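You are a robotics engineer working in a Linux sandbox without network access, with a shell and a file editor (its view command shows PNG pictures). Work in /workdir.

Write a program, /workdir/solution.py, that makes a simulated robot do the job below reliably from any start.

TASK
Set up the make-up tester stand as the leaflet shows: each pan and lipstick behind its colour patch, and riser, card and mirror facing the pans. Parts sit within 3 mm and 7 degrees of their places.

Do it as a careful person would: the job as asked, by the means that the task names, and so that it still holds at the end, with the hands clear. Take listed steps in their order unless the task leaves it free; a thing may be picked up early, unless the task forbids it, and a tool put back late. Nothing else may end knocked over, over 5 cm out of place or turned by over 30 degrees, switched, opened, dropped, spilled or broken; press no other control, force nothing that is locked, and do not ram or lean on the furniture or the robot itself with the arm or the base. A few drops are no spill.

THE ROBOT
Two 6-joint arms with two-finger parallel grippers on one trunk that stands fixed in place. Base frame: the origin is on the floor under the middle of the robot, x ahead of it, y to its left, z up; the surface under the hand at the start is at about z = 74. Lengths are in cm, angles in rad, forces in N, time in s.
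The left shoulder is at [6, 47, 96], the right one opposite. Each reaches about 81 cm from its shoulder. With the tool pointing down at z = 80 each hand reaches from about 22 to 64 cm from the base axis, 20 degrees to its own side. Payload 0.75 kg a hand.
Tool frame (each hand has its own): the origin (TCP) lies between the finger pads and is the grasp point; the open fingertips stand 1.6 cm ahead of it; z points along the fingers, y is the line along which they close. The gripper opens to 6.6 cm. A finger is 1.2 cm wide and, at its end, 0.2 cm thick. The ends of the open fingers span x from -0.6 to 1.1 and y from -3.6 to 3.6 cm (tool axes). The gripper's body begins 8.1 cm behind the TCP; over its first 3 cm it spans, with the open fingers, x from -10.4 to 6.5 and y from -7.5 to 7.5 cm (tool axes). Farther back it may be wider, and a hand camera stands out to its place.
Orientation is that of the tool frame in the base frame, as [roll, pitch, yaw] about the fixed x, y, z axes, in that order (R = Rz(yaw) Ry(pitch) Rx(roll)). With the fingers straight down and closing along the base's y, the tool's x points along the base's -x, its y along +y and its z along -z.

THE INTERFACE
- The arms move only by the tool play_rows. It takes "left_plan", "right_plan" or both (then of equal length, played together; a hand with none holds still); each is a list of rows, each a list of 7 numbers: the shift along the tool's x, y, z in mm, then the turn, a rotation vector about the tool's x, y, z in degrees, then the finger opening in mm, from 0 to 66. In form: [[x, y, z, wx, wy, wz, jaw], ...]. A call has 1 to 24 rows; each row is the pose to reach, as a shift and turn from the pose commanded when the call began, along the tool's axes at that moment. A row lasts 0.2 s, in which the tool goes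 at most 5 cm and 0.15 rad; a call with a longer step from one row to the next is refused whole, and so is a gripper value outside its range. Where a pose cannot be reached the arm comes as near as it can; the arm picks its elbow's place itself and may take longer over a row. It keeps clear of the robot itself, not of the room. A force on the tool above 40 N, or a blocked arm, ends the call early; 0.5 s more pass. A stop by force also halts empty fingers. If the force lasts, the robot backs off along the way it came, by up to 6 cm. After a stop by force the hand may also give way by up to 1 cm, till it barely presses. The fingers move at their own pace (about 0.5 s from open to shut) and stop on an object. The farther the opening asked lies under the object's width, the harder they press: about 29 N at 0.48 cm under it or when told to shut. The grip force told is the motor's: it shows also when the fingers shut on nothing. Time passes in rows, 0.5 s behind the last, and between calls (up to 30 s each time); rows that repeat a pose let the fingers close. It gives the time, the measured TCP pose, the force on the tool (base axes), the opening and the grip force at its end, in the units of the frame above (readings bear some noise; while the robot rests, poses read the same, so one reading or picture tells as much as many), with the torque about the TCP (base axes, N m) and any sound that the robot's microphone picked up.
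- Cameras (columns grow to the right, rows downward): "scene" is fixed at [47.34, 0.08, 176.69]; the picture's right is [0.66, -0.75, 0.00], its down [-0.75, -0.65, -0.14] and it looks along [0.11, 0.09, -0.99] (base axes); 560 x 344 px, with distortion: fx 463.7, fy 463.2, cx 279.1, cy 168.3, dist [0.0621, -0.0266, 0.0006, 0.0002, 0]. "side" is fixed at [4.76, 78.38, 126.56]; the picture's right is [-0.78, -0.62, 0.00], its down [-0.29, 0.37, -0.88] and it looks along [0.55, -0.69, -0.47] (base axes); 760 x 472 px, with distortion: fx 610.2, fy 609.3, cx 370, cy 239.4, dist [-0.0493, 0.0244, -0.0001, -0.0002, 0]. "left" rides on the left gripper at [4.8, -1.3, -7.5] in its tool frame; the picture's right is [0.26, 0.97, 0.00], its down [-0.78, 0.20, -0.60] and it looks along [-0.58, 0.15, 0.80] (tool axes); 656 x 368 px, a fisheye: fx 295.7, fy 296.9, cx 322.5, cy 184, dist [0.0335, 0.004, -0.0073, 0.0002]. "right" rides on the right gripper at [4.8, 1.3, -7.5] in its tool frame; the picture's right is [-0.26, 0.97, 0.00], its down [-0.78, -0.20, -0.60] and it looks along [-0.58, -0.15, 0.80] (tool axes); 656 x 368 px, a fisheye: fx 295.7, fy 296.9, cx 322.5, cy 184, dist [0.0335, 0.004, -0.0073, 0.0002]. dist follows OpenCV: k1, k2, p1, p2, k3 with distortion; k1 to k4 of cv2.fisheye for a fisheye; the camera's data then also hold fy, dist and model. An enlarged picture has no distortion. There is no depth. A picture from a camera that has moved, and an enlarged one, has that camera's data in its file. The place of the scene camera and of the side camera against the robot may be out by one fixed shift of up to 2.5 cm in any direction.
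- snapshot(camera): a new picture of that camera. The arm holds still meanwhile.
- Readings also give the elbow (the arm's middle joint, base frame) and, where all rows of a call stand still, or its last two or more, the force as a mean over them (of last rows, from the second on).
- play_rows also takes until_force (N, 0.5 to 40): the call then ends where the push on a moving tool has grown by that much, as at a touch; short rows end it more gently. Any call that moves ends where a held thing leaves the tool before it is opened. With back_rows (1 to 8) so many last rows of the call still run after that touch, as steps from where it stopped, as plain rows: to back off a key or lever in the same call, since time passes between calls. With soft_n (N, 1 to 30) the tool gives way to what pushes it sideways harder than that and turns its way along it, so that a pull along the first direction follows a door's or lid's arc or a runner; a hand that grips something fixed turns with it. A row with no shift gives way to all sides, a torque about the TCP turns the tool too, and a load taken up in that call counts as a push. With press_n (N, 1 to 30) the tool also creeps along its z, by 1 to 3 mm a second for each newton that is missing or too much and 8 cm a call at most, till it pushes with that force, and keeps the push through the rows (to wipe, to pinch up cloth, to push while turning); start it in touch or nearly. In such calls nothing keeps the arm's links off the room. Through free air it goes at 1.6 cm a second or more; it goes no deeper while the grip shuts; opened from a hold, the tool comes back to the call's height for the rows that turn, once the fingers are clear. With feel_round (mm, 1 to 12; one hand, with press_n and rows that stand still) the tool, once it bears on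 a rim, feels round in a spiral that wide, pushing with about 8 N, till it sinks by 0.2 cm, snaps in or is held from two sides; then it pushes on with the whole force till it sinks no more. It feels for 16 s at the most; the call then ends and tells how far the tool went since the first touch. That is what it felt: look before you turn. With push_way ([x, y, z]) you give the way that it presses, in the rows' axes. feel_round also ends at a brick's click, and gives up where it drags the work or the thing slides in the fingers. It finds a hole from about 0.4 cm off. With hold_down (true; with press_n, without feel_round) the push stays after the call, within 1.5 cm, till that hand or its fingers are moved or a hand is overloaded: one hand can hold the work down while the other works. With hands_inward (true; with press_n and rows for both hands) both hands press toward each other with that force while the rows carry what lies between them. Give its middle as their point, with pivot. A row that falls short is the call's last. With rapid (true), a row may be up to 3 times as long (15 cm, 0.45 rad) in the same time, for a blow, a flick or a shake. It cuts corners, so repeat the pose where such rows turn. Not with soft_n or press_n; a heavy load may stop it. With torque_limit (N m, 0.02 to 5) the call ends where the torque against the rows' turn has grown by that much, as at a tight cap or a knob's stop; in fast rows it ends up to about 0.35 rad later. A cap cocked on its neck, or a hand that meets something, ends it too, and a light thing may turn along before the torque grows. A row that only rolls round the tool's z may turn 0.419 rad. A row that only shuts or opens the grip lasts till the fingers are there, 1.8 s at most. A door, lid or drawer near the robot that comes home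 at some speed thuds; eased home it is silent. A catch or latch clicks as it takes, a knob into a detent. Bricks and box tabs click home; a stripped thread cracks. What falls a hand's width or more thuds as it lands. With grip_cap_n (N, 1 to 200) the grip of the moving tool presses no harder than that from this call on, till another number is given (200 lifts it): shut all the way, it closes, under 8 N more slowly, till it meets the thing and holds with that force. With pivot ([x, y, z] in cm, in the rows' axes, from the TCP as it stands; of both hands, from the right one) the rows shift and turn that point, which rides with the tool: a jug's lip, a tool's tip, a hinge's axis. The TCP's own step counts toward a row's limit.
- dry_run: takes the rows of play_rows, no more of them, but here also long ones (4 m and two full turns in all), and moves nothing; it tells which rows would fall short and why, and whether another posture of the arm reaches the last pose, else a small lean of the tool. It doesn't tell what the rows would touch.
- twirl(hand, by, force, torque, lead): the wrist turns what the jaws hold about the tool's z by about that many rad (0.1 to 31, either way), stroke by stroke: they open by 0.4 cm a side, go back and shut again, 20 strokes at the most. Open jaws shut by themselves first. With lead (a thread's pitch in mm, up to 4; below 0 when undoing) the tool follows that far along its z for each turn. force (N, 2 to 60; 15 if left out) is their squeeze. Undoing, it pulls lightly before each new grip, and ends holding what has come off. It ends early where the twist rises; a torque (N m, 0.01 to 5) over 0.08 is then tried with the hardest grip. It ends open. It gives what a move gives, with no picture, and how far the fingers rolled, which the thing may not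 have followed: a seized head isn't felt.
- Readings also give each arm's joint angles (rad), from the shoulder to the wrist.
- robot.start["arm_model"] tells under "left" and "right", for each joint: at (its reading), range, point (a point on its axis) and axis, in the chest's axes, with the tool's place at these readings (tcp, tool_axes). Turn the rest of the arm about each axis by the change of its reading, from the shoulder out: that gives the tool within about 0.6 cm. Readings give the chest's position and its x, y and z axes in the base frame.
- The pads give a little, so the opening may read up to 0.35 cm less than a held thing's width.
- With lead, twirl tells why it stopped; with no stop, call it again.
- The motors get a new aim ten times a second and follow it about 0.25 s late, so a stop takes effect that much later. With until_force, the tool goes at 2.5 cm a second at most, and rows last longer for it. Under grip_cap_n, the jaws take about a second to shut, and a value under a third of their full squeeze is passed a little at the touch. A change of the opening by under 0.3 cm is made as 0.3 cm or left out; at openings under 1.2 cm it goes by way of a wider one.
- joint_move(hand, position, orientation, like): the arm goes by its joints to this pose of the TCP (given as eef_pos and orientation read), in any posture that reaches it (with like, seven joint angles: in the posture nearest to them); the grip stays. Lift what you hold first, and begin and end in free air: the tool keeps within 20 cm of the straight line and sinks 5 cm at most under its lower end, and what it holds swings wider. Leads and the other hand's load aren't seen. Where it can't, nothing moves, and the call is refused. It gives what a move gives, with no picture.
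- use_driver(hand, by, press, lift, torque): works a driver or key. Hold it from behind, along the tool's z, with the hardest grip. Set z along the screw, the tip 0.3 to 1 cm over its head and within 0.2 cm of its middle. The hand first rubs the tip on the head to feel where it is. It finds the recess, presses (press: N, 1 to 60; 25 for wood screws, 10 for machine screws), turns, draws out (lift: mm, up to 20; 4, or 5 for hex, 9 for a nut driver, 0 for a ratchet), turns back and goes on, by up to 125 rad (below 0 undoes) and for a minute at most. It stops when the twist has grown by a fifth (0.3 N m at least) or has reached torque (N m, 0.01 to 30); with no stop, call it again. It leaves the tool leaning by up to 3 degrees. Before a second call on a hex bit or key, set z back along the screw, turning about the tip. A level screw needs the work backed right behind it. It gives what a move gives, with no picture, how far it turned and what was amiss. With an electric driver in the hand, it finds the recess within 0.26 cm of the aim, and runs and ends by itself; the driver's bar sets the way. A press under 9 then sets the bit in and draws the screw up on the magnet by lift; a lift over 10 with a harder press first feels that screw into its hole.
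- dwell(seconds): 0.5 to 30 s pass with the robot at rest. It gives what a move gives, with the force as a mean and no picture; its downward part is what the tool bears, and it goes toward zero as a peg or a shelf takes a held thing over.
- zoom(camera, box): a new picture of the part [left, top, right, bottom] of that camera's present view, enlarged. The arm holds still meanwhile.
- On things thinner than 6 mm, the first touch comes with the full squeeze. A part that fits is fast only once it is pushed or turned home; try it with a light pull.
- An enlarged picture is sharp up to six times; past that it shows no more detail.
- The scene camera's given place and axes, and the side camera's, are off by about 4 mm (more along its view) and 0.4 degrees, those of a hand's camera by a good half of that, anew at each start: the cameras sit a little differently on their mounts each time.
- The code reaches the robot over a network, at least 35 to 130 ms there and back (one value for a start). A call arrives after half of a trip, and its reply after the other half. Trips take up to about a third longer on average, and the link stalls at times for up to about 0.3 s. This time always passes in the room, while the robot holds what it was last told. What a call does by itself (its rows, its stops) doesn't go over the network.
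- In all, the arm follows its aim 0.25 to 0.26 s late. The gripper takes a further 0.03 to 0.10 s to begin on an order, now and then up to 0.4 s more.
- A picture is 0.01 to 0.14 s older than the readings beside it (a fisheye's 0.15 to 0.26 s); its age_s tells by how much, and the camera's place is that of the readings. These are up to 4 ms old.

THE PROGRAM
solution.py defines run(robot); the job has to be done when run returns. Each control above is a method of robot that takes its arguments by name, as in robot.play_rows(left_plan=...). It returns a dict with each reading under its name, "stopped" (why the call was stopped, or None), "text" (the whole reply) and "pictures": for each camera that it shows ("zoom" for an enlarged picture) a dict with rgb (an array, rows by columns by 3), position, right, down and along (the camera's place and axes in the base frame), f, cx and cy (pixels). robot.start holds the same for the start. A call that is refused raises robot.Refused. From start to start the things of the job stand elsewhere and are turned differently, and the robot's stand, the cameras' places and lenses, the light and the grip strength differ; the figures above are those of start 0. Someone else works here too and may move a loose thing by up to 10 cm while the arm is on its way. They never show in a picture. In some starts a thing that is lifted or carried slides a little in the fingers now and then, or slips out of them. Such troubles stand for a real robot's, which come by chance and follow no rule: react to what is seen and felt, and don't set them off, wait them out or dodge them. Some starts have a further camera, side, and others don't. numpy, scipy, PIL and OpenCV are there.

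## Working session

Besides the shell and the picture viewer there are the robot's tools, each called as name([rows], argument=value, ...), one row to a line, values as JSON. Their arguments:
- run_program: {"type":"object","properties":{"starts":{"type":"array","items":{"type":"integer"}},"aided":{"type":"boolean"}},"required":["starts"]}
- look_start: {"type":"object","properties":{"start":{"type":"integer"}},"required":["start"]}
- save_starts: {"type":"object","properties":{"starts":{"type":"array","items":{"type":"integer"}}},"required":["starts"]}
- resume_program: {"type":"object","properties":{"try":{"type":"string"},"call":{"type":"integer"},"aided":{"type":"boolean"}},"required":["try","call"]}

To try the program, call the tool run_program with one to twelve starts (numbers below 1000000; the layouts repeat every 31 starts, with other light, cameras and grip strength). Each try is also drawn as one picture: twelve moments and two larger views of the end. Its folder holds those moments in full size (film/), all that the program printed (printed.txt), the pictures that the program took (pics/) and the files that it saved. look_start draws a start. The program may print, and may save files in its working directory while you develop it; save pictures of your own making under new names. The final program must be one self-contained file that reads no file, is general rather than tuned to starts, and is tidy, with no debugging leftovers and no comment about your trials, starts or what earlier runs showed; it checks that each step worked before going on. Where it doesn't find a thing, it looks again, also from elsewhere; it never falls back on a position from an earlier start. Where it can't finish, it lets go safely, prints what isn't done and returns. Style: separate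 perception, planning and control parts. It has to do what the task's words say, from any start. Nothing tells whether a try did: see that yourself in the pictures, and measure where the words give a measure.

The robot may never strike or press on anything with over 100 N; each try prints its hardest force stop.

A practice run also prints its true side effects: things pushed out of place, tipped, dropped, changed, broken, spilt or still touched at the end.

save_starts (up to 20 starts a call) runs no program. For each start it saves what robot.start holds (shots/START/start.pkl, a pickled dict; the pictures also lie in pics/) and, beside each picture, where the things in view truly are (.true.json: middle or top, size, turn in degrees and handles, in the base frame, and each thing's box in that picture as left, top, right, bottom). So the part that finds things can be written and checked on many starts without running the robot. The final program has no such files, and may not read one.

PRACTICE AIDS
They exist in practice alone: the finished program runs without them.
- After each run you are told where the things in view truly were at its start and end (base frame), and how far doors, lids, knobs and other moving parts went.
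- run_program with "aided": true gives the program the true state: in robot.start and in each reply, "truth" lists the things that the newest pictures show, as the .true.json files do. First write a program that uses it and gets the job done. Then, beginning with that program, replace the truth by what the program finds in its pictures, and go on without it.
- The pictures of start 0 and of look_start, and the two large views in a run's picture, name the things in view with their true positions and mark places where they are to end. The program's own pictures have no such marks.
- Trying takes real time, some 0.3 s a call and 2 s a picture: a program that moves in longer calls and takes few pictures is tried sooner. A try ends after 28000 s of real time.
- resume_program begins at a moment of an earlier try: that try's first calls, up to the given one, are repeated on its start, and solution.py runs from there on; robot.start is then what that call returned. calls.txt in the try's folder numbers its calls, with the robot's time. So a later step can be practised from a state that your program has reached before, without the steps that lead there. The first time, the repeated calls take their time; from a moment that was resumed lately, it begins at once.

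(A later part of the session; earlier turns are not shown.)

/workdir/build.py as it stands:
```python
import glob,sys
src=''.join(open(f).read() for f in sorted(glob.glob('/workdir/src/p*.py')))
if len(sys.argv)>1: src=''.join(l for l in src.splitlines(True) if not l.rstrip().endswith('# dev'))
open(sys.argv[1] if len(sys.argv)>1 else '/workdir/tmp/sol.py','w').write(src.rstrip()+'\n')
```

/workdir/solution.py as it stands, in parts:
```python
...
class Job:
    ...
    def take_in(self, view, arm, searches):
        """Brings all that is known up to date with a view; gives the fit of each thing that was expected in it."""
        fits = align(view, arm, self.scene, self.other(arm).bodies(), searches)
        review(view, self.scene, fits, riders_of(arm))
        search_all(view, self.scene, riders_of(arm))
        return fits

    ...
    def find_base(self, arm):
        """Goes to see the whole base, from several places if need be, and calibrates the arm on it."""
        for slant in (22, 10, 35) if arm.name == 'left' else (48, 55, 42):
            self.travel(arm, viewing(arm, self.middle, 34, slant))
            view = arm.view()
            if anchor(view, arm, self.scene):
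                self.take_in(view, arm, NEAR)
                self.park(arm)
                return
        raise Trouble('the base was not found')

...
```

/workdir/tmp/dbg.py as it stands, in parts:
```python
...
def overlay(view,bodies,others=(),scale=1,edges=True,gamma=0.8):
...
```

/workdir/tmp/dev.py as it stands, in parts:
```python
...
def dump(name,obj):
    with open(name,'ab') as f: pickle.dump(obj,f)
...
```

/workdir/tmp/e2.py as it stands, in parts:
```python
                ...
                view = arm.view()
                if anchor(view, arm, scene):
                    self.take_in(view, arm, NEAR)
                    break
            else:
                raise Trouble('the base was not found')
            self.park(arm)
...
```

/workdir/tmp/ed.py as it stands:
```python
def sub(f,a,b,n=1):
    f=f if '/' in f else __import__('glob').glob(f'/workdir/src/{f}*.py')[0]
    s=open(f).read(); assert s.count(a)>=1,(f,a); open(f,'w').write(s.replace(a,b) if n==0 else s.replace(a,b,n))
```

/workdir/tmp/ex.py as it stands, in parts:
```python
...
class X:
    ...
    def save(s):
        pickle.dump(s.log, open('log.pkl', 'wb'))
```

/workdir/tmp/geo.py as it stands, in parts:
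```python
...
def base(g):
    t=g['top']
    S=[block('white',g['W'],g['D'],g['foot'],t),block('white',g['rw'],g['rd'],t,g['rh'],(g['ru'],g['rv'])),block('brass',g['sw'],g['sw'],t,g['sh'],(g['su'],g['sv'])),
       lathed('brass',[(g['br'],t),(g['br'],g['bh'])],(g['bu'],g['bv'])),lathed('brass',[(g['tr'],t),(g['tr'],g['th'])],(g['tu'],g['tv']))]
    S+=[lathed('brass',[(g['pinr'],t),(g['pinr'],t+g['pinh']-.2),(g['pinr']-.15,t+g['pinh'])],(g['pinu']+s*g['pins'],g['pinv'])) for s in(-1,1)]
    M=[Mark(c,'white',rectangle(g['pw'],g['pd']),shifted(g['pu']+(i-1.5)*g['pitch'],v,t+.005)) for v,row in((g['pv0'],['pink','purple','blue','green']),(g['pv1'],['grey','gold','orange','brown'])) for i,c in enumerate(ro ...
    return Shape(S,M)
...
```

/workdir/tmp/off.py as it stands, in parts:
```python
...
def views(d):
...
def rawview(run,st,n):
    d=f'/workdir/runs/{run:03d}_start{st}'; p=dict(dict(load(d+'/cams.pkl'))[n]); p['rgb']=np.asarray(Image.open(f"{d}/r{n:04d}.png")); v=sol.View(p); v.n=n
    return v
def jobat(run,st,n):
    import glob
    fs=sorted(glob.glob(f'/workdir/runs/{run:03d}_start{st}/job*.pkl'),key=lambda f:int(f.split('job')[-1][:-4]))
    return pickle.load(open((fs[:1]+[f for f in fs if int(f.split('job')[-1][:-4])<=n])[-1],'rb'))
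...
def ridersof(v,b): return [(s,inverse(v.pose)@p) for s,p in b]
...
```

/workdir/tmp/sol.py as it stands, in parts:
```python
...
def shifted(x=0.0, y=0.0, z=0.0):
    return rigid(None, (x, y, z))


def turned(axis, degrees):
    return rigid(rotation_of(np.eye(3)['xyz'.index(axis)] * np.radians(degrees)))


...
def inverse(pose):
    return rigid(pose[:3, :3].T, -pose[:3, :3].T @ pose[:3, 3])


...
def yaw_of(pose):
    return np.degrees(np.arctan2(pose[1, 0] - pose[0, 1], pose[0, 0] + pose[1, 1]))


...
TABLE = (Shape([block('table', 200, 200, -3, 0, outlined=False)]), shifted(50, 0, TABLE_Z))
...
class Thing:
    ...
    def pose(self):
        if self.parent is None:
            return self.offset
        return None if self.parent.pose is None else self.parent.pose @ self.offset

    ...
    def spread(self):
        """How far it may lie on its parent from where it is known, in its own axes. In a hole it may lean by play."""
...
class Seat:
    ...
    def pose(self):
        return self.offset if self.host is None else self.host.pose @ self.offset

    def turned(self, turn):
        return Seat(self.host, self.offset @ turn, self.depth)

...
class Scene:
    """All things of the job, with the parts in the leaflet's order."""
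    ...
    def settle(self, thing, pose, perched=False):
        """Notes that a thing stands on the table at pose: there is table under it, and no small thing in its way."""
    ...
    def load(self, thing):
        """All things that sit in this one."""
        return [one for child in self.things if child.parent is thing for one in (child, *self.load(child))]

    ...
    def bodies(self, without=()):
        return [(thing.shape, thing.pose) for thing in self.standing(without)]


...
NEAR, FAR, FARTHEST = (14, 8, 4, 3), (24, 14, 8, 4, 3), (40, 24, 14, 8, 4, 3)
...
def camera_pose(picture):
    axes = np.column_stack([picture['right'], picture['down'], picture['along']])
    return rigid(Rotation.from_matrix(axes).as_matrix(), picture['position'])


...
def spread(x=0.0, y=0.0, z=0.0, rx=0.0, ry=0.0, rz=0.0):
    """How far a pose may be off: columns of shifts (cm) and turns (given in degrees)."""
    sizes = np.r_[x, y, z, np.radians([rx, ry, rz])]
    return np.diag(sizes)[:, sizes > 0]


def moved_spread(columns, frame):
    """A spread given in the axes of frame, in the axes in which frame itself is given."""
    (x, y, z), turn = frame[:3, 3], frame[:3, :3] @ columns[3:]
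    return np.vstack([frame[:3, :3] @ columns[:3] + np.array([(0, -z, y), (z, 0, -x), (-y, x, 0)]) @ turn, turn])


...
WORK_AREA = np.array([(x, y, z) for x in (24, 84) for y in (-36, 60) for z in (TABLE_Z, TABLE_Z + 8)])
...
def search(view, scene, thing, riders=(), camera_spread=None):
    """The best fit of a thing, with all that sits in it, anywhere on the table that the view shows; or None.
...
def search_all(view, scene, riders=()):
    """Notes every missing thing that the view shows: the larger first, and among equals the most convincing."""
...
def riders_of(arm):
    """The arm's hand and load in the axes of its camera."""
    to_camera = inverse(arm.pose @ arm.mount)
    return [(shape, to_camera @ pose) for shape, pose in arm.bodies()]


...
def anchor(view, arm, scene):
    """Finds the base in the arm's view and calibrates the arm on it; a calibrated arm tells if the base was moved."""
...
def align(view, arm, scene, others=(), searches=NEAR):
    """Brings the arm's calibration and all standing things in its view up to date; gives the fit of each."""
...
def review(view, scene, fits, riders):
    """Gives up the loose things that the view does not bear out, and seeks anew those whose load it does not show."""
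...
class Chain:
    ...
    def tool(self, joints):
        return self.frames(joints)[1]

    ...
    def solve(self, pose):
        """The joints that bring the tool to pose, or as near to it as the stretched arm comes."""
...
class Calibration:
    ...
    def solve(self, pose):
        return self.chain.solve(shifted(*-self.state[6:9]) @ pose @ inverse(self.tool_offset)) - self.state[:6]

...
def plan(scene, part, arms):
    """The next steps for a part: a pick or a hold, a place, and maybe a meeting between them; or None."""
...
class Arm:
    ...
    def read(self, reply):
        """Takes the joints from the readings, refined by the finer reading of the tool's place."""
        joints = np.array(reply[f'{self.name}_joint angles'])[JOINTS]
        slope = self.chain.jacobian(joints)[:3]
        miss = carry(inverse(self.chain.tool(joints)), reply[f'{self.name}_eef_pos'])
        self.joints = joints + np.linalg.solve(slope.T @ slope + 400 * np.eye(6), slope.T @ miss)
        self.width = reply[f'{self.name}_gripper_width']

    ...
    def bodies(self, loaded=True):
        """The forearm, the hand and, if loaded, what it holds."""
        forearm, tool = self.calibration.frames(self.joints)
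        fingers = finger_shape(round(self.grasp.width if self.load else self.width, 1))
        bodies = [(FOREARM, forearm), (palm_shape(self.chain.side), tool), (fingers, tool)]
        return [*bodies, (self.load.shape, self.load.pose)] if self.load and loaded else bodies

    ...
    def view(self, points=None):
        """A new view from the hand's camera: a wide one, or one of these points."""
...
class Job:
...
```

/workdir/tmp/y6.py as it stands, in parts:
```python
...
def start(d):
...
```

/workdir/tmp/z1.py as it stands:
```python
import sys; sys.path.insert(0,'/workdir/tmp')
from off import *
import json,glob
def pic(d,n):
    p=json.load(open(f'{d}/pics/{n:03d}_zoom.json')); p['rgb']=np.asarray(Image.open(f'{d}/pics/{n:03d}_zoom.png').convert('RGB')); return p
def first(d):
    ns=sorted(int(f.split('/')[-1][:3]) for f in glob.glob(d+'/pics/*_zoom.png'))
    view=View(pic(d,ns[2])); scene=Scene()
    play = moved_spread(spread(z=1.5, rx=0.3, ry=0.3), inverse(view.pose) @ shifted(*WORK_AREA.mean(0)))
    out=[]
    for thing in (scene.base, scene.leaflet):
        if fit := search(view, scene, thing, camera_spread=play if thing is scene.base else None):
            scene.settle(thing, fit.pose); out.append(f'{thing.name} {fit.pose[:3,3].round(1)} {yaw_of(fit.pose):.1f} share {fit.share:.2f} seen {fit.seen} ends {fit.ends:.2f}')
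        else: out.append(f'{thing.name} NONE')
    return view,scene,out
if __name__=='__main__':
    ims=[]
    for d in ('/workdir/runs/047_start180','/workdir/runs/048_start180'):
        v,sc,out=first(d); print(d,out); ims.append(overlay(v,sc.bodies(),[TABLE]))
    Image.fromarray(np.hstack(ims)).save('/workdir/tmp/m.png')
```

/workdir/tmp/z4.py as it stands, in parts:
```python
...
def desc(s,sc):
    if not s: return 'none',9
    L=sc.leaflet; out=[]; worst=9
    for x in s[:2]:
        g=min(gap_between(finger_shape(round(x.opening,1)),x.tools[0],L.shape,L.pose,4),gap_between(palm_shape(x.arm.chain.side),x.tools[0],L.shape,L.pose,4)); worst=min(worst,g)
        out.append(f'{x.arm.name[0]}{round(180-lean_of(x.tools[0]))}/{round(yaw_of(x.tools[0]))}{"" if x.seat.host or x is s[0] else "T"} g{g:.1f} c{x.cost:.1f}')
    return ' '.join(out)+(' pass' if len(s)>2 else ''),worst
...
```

```bash
cd /workdir && cat > tmp/z6.py <<'EOF'
from z1 import *
from z4 import desc
d='/workdir/runs/047_start180'
old=jobat(48,180,0); start=old.robot.start
class Fake:
    def __init__(s): s.start=start; s.queue=[1,2]
    def zoom(s,camera,box): return {'pictures':{'zoom':pic(d,s.queue.pop(0))}}
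robot=Fake(); job=sol.Job(robot); sc=job.scene
told={a.name:inverse(a.chain.tool(a.joints))@camera_pose(start['pictures'][a.name]) for a in job.arms}
v,s0,out=first(d); sc.settle(sc.leaflet,s0.leaflet.pose)
def place(arm,n):
    arm.joints=arm.chain.solve(camera_pose(pic(d,n))@inverse(told[arm.name])); robot.queue=[n]
L,R=job.arms
for a in job.arms: a.joints=a.chain.solve(shifted(20, -58 * a.chain.side, 102) @ turned('y', 180))
seq=[(12,L),(18,R),(22,L),(26,R),(29,R),(35,L),(37,L),(46,L),(47,R),(52,L),(53,R),(59,L),(60,R),(64,L),(66,L),(75,L),(76,R),(80,L),(81,R),(87,L),(88,R),(93,L),(94,R),(98,L),(100,L),(105,L),(108,L)]
ims=[]
for n,arm in seq:
    place(arm,n); view=arm.view()
    if not arm.anchored: print('anchor',anchor(view,arm,sc),sc.base.pose[:3,3].round(1))
    fits=align(view,arm,sc,[],FAR if n in (22,26,29) else NEAR)
    if n<30: review(view,sc,fits,riders_of(arm)); search_all(view,sc,riders_of(arm))
    f=fits.get(sc.leaflet); P=sc.parts[2].pose
    print(n,arm.name,'leaflet',sc.leaflet.pose[:3,3].round(1),round(yaw_of(sc.leaflet.pose),1),f and (f.seen,round(f.share,2)),'purple',None if P is None else P[:2,3].round(1),flush=True)
    if n in (12,18,22,98): im=Image.fromarray(overlay(view,sc.bodies(),[TABLE,*arm.bodies()])); im.thumbnail((400,400)); ims.append(np.asarray(im))
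    if n in (29,94,100):
        for m in (0,1.0): sc.leaflet.shape.margin=m; print('    ',m,desc(plan(sc,sc.parts[2],job.arms),sc)[0])
Image.fromarray(np.hstack(ims)).save('/workdir/tmp/m.png')
EOF
cd tmp && timeout 500 python3 z6.py
```

```text
anchor True [49.2 13.9 74. ]
12 left leaflet [62.9 14.7 74. ] -91.2 (115, np.float64(0.1)) purple [64.  40.6]
anchor True [49.2 13.9 74. ]
18 right leaflet [61.6 14.8 74. ] -91.6 (110, np.float64(0.3)) purple [64.1 40.7]
22 left leaflet [61.5 14.8 74. ] -92.1 (85, np.float64(0.65)) purple [64.  40.6]
26 right leaflet [61.4 14.8 74. ] -91.9 (78, np.float64(0.67)) purple [64.  40.6]
29 right leaflet [61.4 14.8 74. ] -91.9 (43, np.float64(0.26)) purple [64.  40.6]
     0 l40/-73 g2.4 c0.2 l40/-89 g4.0 c0.8
     1.0 l40/-73 g2.4 c0.2 l40/-89 g4.0 c0.8
35 left leaflet [61.4 14.8 74. ] -91.9 None purple [64.  40.6]
37 left leaflet [61.4 14.8 74. ] -91.9 None purple [64.  40.6]
46 left leaflet [61.4 14.8 74. ] -91.9 (59, np.float64(0.37)) purple [64.  40.6]
47 right leaflet [61.3 14.8 74. ] -92.1 (51, np.float64(0.86)) purple [64.  40.6]
52 left leaflet [61.3 14.8 74. ] -92.1 (52, np.float64(0.38)) purple [64.  40.6]
53 right leaflet [61.3 14.8 74. ] -92.1 (52, np.float64(0.77)) purple [64.  40.6]
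59 left leaflet [61.4 15.3 74. ] -92.1 (74, np.float64(0.66)) purple [64.  40.6]
60 right leaflet [61.3 15.3 74. ] -92.1 (51, np.float64(0.86)) purple [64.  40.6]
64 left leaflet [61.3 15.3 74. ] -92.1 None purple [64.  40.6]
66 left leaflet [61.3 15.3 74. ] -92.1 None purple [64.  40.6]
75 left leaflet [61.3 15.3 74. ] -92.1 (53, np.float64(0.34)) purple [64.  40.6]
76 right leaflet [61.3 15.3 74. ] -92.0 (59, np.float64(0.61)) purple [64.  40.6]
80 left leaflet [61.3 15.3 74. ] -92.0 (44, np.float64(0.32)) purple [64.  40.6]
81 right leaflet [61.3 15.3 74. ] -92.0 (55, np.float64(0.58)) purple [64.  40.6]
87 left leaflet [61.3 15.3 74. ] -92.0 (45, np.float64(0.31)) purple [64.  40.6]
88 right leaflet [61.3 15.3 74. ] -92.0 (54, np.float64(0.61)) purple [64.  40.6]
93 left leaflet [61.3 15.3 74. ] -92.0 (66, np.float64(0.38)) purple [64.  40.6]
94 right leaflet [61.3 15.3 74. ] -92.0 (52, np.float64(0.88)) purple [64.  40.6]
     0 l40/-73 g2.0 c0.3 l40/-89 g4.0 c0.8
     1.0 l40/-73 g2.0 c0.3 l40/-89 g4.0 c0.8
98 left leaflet [61.3 15.4 74. ] -92.1 (35, np.float64(0.49)) purple [64.  40.6]
100 left leaflet [61.3 15.4 74. ] -92.1 (18, np.float64(0.0)) purple [64.1 40.7]
     0 l40/-75 g2.0 c0.3 l40/-89 g4.0 c0.8
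     1.0 l40/-75 g2.0 c0.3 l40/-89 g4.0 c0.8
105 left leaflet [61.3 15.4 74. ] -92.1 (30, np.float64(0.03)) purple [63.9 40.6]
108 left leaflet [61.3 15.4 74. ] -92.1 (16, np.float64(0.0)) purple [64.  40.7]
```

```bash
cd /workdir && cat > tmp/z7.py <<'EOF'
from z1 import *
import multiprocessing as mp
def one(d):
    run=int(d.split('/')[-1][:3]); st=int(d.split('start')[-1])
    v,s0,out=first(d); job=jobat(run,st,0); base=job.scene.base.pose
    sc=Scene(); sc.settle(sc.base,base)
    if s0.leaflet.pose is not None: sc.settle(sc.leaflet,s0.leaflet.pose)
    def rel(p): q=inverse(base)@p; return f'({q[0,3]:5.1f},{q[1,3]:5.1f},{yaw_of(q):6.1f})'
    line=f"{st} L{st%31:2d} {'B' if s0.base.pose is not None else '-'} scene {rel(sc.leaflet.pose) if sc.leaflet.pose is not None else None}"; ims=[]
    for k,(r,v,b) in enumerate(views(d)):
        if k>1: break
        t=time.time(); f=search(v,sc,sc.leaflet,ridersof(v,b))
        line+=f" | {r['arm'][0]} "+(f'{rel(f.pose)} {f.share:.2f}/{f.seen:.0f} e{f.ends:.1f}' if f else 'none')+f' {time.time()-t:.1f}s'
        if f: sc.settle(sc.leaflet,f.pose)
        im=Image.fromarray(overlay(v,[(sc.leaflet.shape,sc.leaflet.pose)],[TABLE,(sc.base.shape,base),*b])); im.thumbnail((400,400)); ims.append(im)
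    return line+' | was '+rel(job.scene.leaflet.pose),ims
if __name__=='__main__':
    ds=sorted(glob.glob('/workdir/runs/048_*')+glob.glob('/workdir/runs/042_*')+glob.glob('/workdir/runs/039_*')+glob.glob('/workdir/runs/035_*'))
    with mp.Pool(2) as P: R=P.map(one,ds,1)
    for l,_ in R: print(l)
    pickle.dump(R,open('/workdir/tmp/z7.pkl','wb'))
EOF
cd tmp && time timeout 550 python3 z7.py; grep -n "^NEAR\|^FAR" ../src/*.py
```

```text
../src/p30_vision.py:6:NEAR, FAR, FARTHEST = (14, 8, 4, 3), (24, 14, 8, 4, 3), (40, 24, 14, 8, 4, 3)multiprocessing.pool.RemoteTraceback: 
"""
Traceback (most recent call last):
  File "/workdir/tmp/z7.py", line 5, in one
    v,s0,out=first(d); job=jobat(run,st,0); base=job.scene.base.pose
             ~~~~~^^^
  File "/workdir/tmp/z1.py", line 8, in first
    view=View(pic(d,ns[2])); scene=Scene()
                    ~~^^^
IndexError: list index out of range
"""

The above exception was the direct cause of the following exception:

Traceback (most recent call last):
  File "/workdir/tmp/z7.py", line 19, in <module>
    with mp.Pool(2) as P: R=P.map(one,ds,1)
                            ~~~~~^^^^^^^^^^
IndexError: list index out of range

real	4m39.098s
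user	9m3.276s
sys	0m2.456s
```

```bash
cd /workdir/tmp && for r in 039 042 046; do ls ../runs/${r}_*/pics/*_zoom.png 2>/dev/null | wc -l; done; python3 - <<'EOF'
s=open('z7.py').read()
s=s.replace("+glob.glob('/workdir/runs/035_*'))",")").replace("""    with mp.Pool(2) as P: R=P.map(one,ds,1)
    for l,_ in R: print(l)
""","""    R=[]
    with mp.Pool(2) as P:
        for r in P.imap(one,ds): R.append(r); print(r[0],flush=True)
""")
s=s.replace("def one(d):","""def first(d):
    run=int(d.split('/')[-1][:3]); st=int(d.split('start')[-1])
    view=rawview(run,st,load(d+'/cams.pkl')[2][0]); scene=Scene()
    play = moved_spread(spread(z=1.5, rx=0.3, ry=0.3), inverse(view.pose) @ shifted(*WORK_AREA.mean(0)))
    for thing in (scene.base, scene.leaflet):
        if fit := search(view, scene, thing, camera_spread=play if thing is scene.base else None):
            scene.settle(thing, fit.pose)
    return view,scene,None
def one(d):""")
open('z7.py','w').write(s)
EOF
time timeout 400 python3 z7.py
```

```text
1967
2184
667
132 L 8 - scene (-12.4, 11.2,   6.3) | l ( -9.2, 10.8,   5.7) 0.81/126 e0.5 3.3s | r ( -9.2, 11.1,   6.0) 0.78/115 e0.7 1.7s | was (-12.2, 10.9,   5.7)
133 L 9 B scene ( -3.4, 10.0,   0.9) | l ( -3.3, 10.1,   1.2) 0.74/122 e0.8 1.7s | r ( -3.2, 10.3,   1.2) 0.75/102 e0.6 1.7s | was ( -3.5, 10.2,   1.4)
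134 L10 - scene ( -4.2, 12.6,   1.0) | l ( -3.8, 13.2,   2.7) 0.95/132 e0.9 0.2s | r ( -3.7, 13.6,   2.5) 0.77/132 e0.4 1.5s | was ( -4.1, 13.5,   2.7)
135 L11 - scene ( -5.4, 10.8,  11.5) | l ( -5.5, 11.4,   9.1) 0.89/132 e0.7 0.2s | r ( -5.5, 11.8,   9.1) 0.76/124 e0.6 1.5s | was ( -5.5, 11.7,   8.8)
136 L12 - scene ( -5.0, 12.5,   7.4) | l ( -4.3, 10.9,   5.9) 0.85/131 e0.6 0.3s | r ( -4.2, 11.2,   5.9) 0.68/115 e0.4 4.0s | was ( -4.5, 11.1,   6.1)
137 L13 - scene ( -2.0, 10.3,   2.6) | l ( -1.0, 10.4,   0.9) 0.95/105 e0.9 0.3s | r ( -0.9, 10.7,   0.8) 0.76/100 e0.5 1.6s | was ( -1.2, 10.5,   1.1)
138 L14 - scene (  0.8, 13.8,   4.7) | l ( -0.4, 12.7,   4.0) 0.90/120 e0.7 0.3s | r ( -1.3, 12.9,   4.0) 0.76/127 e0.4 1.8s | was ( -0.9, 12.9,   4.1)
139 L15 - scene ( -0.7, 11.1,  -4.8) | l ( -1.2, 11.4,  -6.5) 0.97/132 e0.9 0.3s | r none 4.2s | was ( -1.5, 11.6,  -6.2)
140 L16 B scene ( -4.2, 10.9,  -2.1) | l ( -4.2, 10.9,  -2.0) 0.95/132 e0.9 0.3s | r ( -4.2, 11.2,  -2.1) 0.61/98 e0.4 4.1s | was ( -4.5, 11.2,  -2.4)
141 L17 B scene ( -0.5, 11.3,   1.6) | l ( -0.4, 11.3,   1.7) 0.98/132 e0.9 0.2s | r ( -0.3, 11.5,   2.4) 0.99/101 e1.0 0.2s | was ( -0.5, 11.5,   2.3)
142 L18 - scene ( -4.3, 12.0,  -2.2) | l ( -3.5, 11.0,  -4.0) 0.81/132 e0.5 0.2s | r none 4.7s | was ( -3.7, 11.2,  -4.3)
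143 L19 - scene (  1.5, 10.5,  -3.2) | l ( -1.0, 10.7,   1.1) 0.85/132 e0.6 4.0s | r ( -1.5, 10.9,   1.1) 0.68/101 e0.4 5.2s | was (  1.5, 10.2,  -2.0)
144 L20 - scene ( -0.6,  8.5,  -1.2) | l ( -0.6, 10.7,   1.1) 1.00/108 e1.0 0.2s | r ( -0.7, 10.7,   2.1) 0.82/101 e1.0 0.2s | was ( -0.9,  9.4,  -1.5)
145 L21 B scene ( -7.2, 12.2,   4.7) | l ( -7.1, 12.2,   4.9) 0.98/132 e0.9 0.4s | r ( -7.2, 12.7,   4.7) 0.69/133 e0.3 5.5s | was ( -7.5, 12.4,   5.1)
146 L22 - scene ( -2.8,  9.2,  -2.9) | l ( -2.4, 10.1,  -0.4) 0.64/121 e0.5 3.9s | r ( -2.2, 10.1,   0.2) 0.81/81 e0.7 0.2s | was ( -2.4, 10.4,  -0.8)
147 L23 B scene ( -5.3, 10.8,   2.6) | l ( -5.2, 10.8,   2.7) 0.90/132 e0.7 0.3s | r ( -5.3, 11.2,   2.6) 0.60/103 e0.3 6.8s | was ( -5.3, 11.1,   2.5)
148 L24 - scene ( -1.6, 12.3,  -0.9) | l ( -2.4, 12.7,   0.6) 0.81/128 e0.5 0.2s | r ( -2.2, 12.9,   0.6) 0.82/134 e0.5 0.2s | was ( -2.5, 12.8,   1.2)
149 L25 B scene (  2.2,-12.1, 177.5) | l (  2.3,-12.1, 177.4) 0.95/132 e0.9 0.2s | r (  2.2,-12.3, 177.4) 0.81/134 e0.5 0.2s | was (  2.5,-12.2, 177.5)
150 L26 - scene ( -5.2, 10.5,   4.3) | l ( -3.2, 11.0,   2.5) 1.00/107 e1.0 1.1s | r ( -3.4, 11.3,   2.3) 0.63/116 e0.5 3.2s | was ( -5.2, 11.1,   2.3)
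151 L27 - scene ( -1.9, 12.8,  -0.9) | l ( -0.9, 12.7,  -1.8) 0.94/114 e0.8 0.3s | r ( -1.1, 12.9,  -1.6) 0.83/134 e0.6 0.2s | was ( -1.4, 12.8,  -1.6)
152 L28 - scene ( -1.9, 11.9,   5.8) | l ( -3.0, 11.2,   4.8) 0.83/132 e0.5 0.3s | r ( -2.8, 11.4,   4.8) 0.69/108 e0.5 4.0s | was ( -3.1, 11.2,   5.1)
153 L29 - scene ( -4.1,  9.8,  -0.4) | l ( -5.6, 10.4,   0.6) 0.80/125 e0.5 1.6s | r ( -5.4, 10.5,   0.8) 0.78/101 e0.6 1.8s | was ( -4.7, 10.8,   0.8)
154 L30 B scene ( -4.9, 12.7,  -0.7) | l ( -4.9, 12.8,  -0.7) 0.95/132 e0.9 0.2s | r ( -4.8, 13.1,  -0.8) 0.77/134 e0.4 1.1s | was ( -4.8, 13.1,  -0.9)
155 L 0 - scene ( -2.5, 10.9,   1.0) | l ( -2.1, 12.2,   3.0) 0.98/132 e0.9 0.2s | r ( -2.0, 12.5,   3.0) 0.82/132 e0.5 0.2s | was ( -2.4, 12.5,   2.9)
180 L25 - scene (  2.2,-13.8, 178.7) | l (  2.5,-12.1, 177.4) 0.93/114 e0.8 0.2s | r (  2.2,-12.3, 177.3) 0.82/134 e0.5 0.2s | was (  2.5,-12.3, 177.3)
real	3m24.044s
user	6m33.262s
sys	0m2.577s
```

```bash
cd /workdir && cat > tmp/e.py <<'EOF'
from ed import *
sub('p70','''        """Goes to see the whole base, from several places if need be, and calibrates the arm on it."""
        for slant''','''        """Goes to see the whole base, from several places if need be, and calibrates the arm on it.

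        The leaflet is sought anew in that view, since the scene camera gives its place only roughly.
        """
        scene = self.scene
        for slant''')
sub('p70','''            if anchor(view, arm, self.scene):
                self.take_in(view, arm, NEAR)
''','''            if anchor(view, arm, scene):
                if fit := search(view, scene, scene.leaflet, riders_of(arm)):
                    scene.settle(scene.leaflet, fit.pose)
                self.take_in(view, arm, NEAR)
''')
EOF
(cd tmp && python3 e.py) && python3 build.py && python3 build.py solution.py && python3 -m py_compile solution.py && awk 'length>120' solution.py | wc -l && cp solution.py tmp/final_v3.py && cp -r src tmp/src_ctx15b && diff tmp/final_v2.py solution.py
```

```text
0
182c182
<     """Solids and marks, with points sampled along all their edges."""
---
>     """Solids and marks, with points sampled along all their edges. margin is extra room to leave round them."""
184,185c184,185
<     def __init__(self, solids, marks=(), step=0.25):
<         self.solids, self.marks = list(solids), list(marks)
---
>     def __init__(self, solids, marks=(), step=0.25, margin=0.0):
>         self.solids, self.marks, self.margin = list(solids), list(marks), margin
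349c349
<                   for low, high in ((0.1, 3), (3, 12), (12, 31.2))], step=0.5)
---
>                   for low, high in ((0.1, 3), (3, 12), (12, 31.2))], step=0.5, margin=1.0)
1620c1620
<         self.radii = np.array([shape.radius for shape, _ in bodies])
---
>         self.radii, self.margins = np.array([(shape.radius, shape.margin) for shape, _ in bodies]).T
1623,1626c1623,1631
<         """A cost for each body that comes nearer to the shape than ample; BLOCKED if nearer than least."""
<         near = length(self.middles - carry(pose, shape.middle)) < self.radii + shape.radius + ample
<         gaps = np.array([gap_between(shape, pose, *self.bodies[index], ample) for index in np.flatnonzero(near)])
<         return (((ample - gaps) / (ample - least)) ** 2 + BLOCKED * (gaps < least)).sum()
---
>         """A cost for each body that comes nearer to the shape than ample; BLOCKED if nearer than least.
> 
>         It rises steeply where least cuts into a body's margin.
>         """
>         reach = np.maximum(ample, least + self.margins)
>         near = np.flatnonzero(length(self.middles - carry(pose, shape.middle)) < self.radii + shape.radius + reach)
>         gaps = np.array([gap_between(shape, pose, *self.bodies[index], reach[index]) for index in near])
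>         cuts = np.maximum(least + self.margins[near] - gaps, 0)
>         return ((np.maximum(ample - gaps, 0) / (ample - least)) ** 2 + 5 * cuts + BLOCKED * (gaps < least)).sum()
2229c2234,2238
<         """Goes to see the whole base, from several places if need be, and calibrates the arm on it."""
---
>         """Goes to see the whole base, from several places if need be, and calibrates the arm on it.
> 
>         The leaflet is sought anew in that view, since the scene camera gives its place only roughly.
>         """
>         scene = self.scene
2233c2242,2244
<             if anchor(view, arm, self.scene):
---
>             if anchor(view, arm, scene):
>                 if fit := search(view, scene, scene.leaflet, riders_of(arm)):
>                     scene.settle(scene.leaflet, fit.pose)
2287a2299,2301
>         around = Obstacles(room_bodies(self.scene, [part, *self.scene.load(part)]))
>         if around.hand_cost(arm, part.pose @ grasp.entry, grasp.opening, (-0.2, 0.7)) >= BLOCKED:
>             raise Trouble(f'there is no room for the hand at the {part.name}')
```

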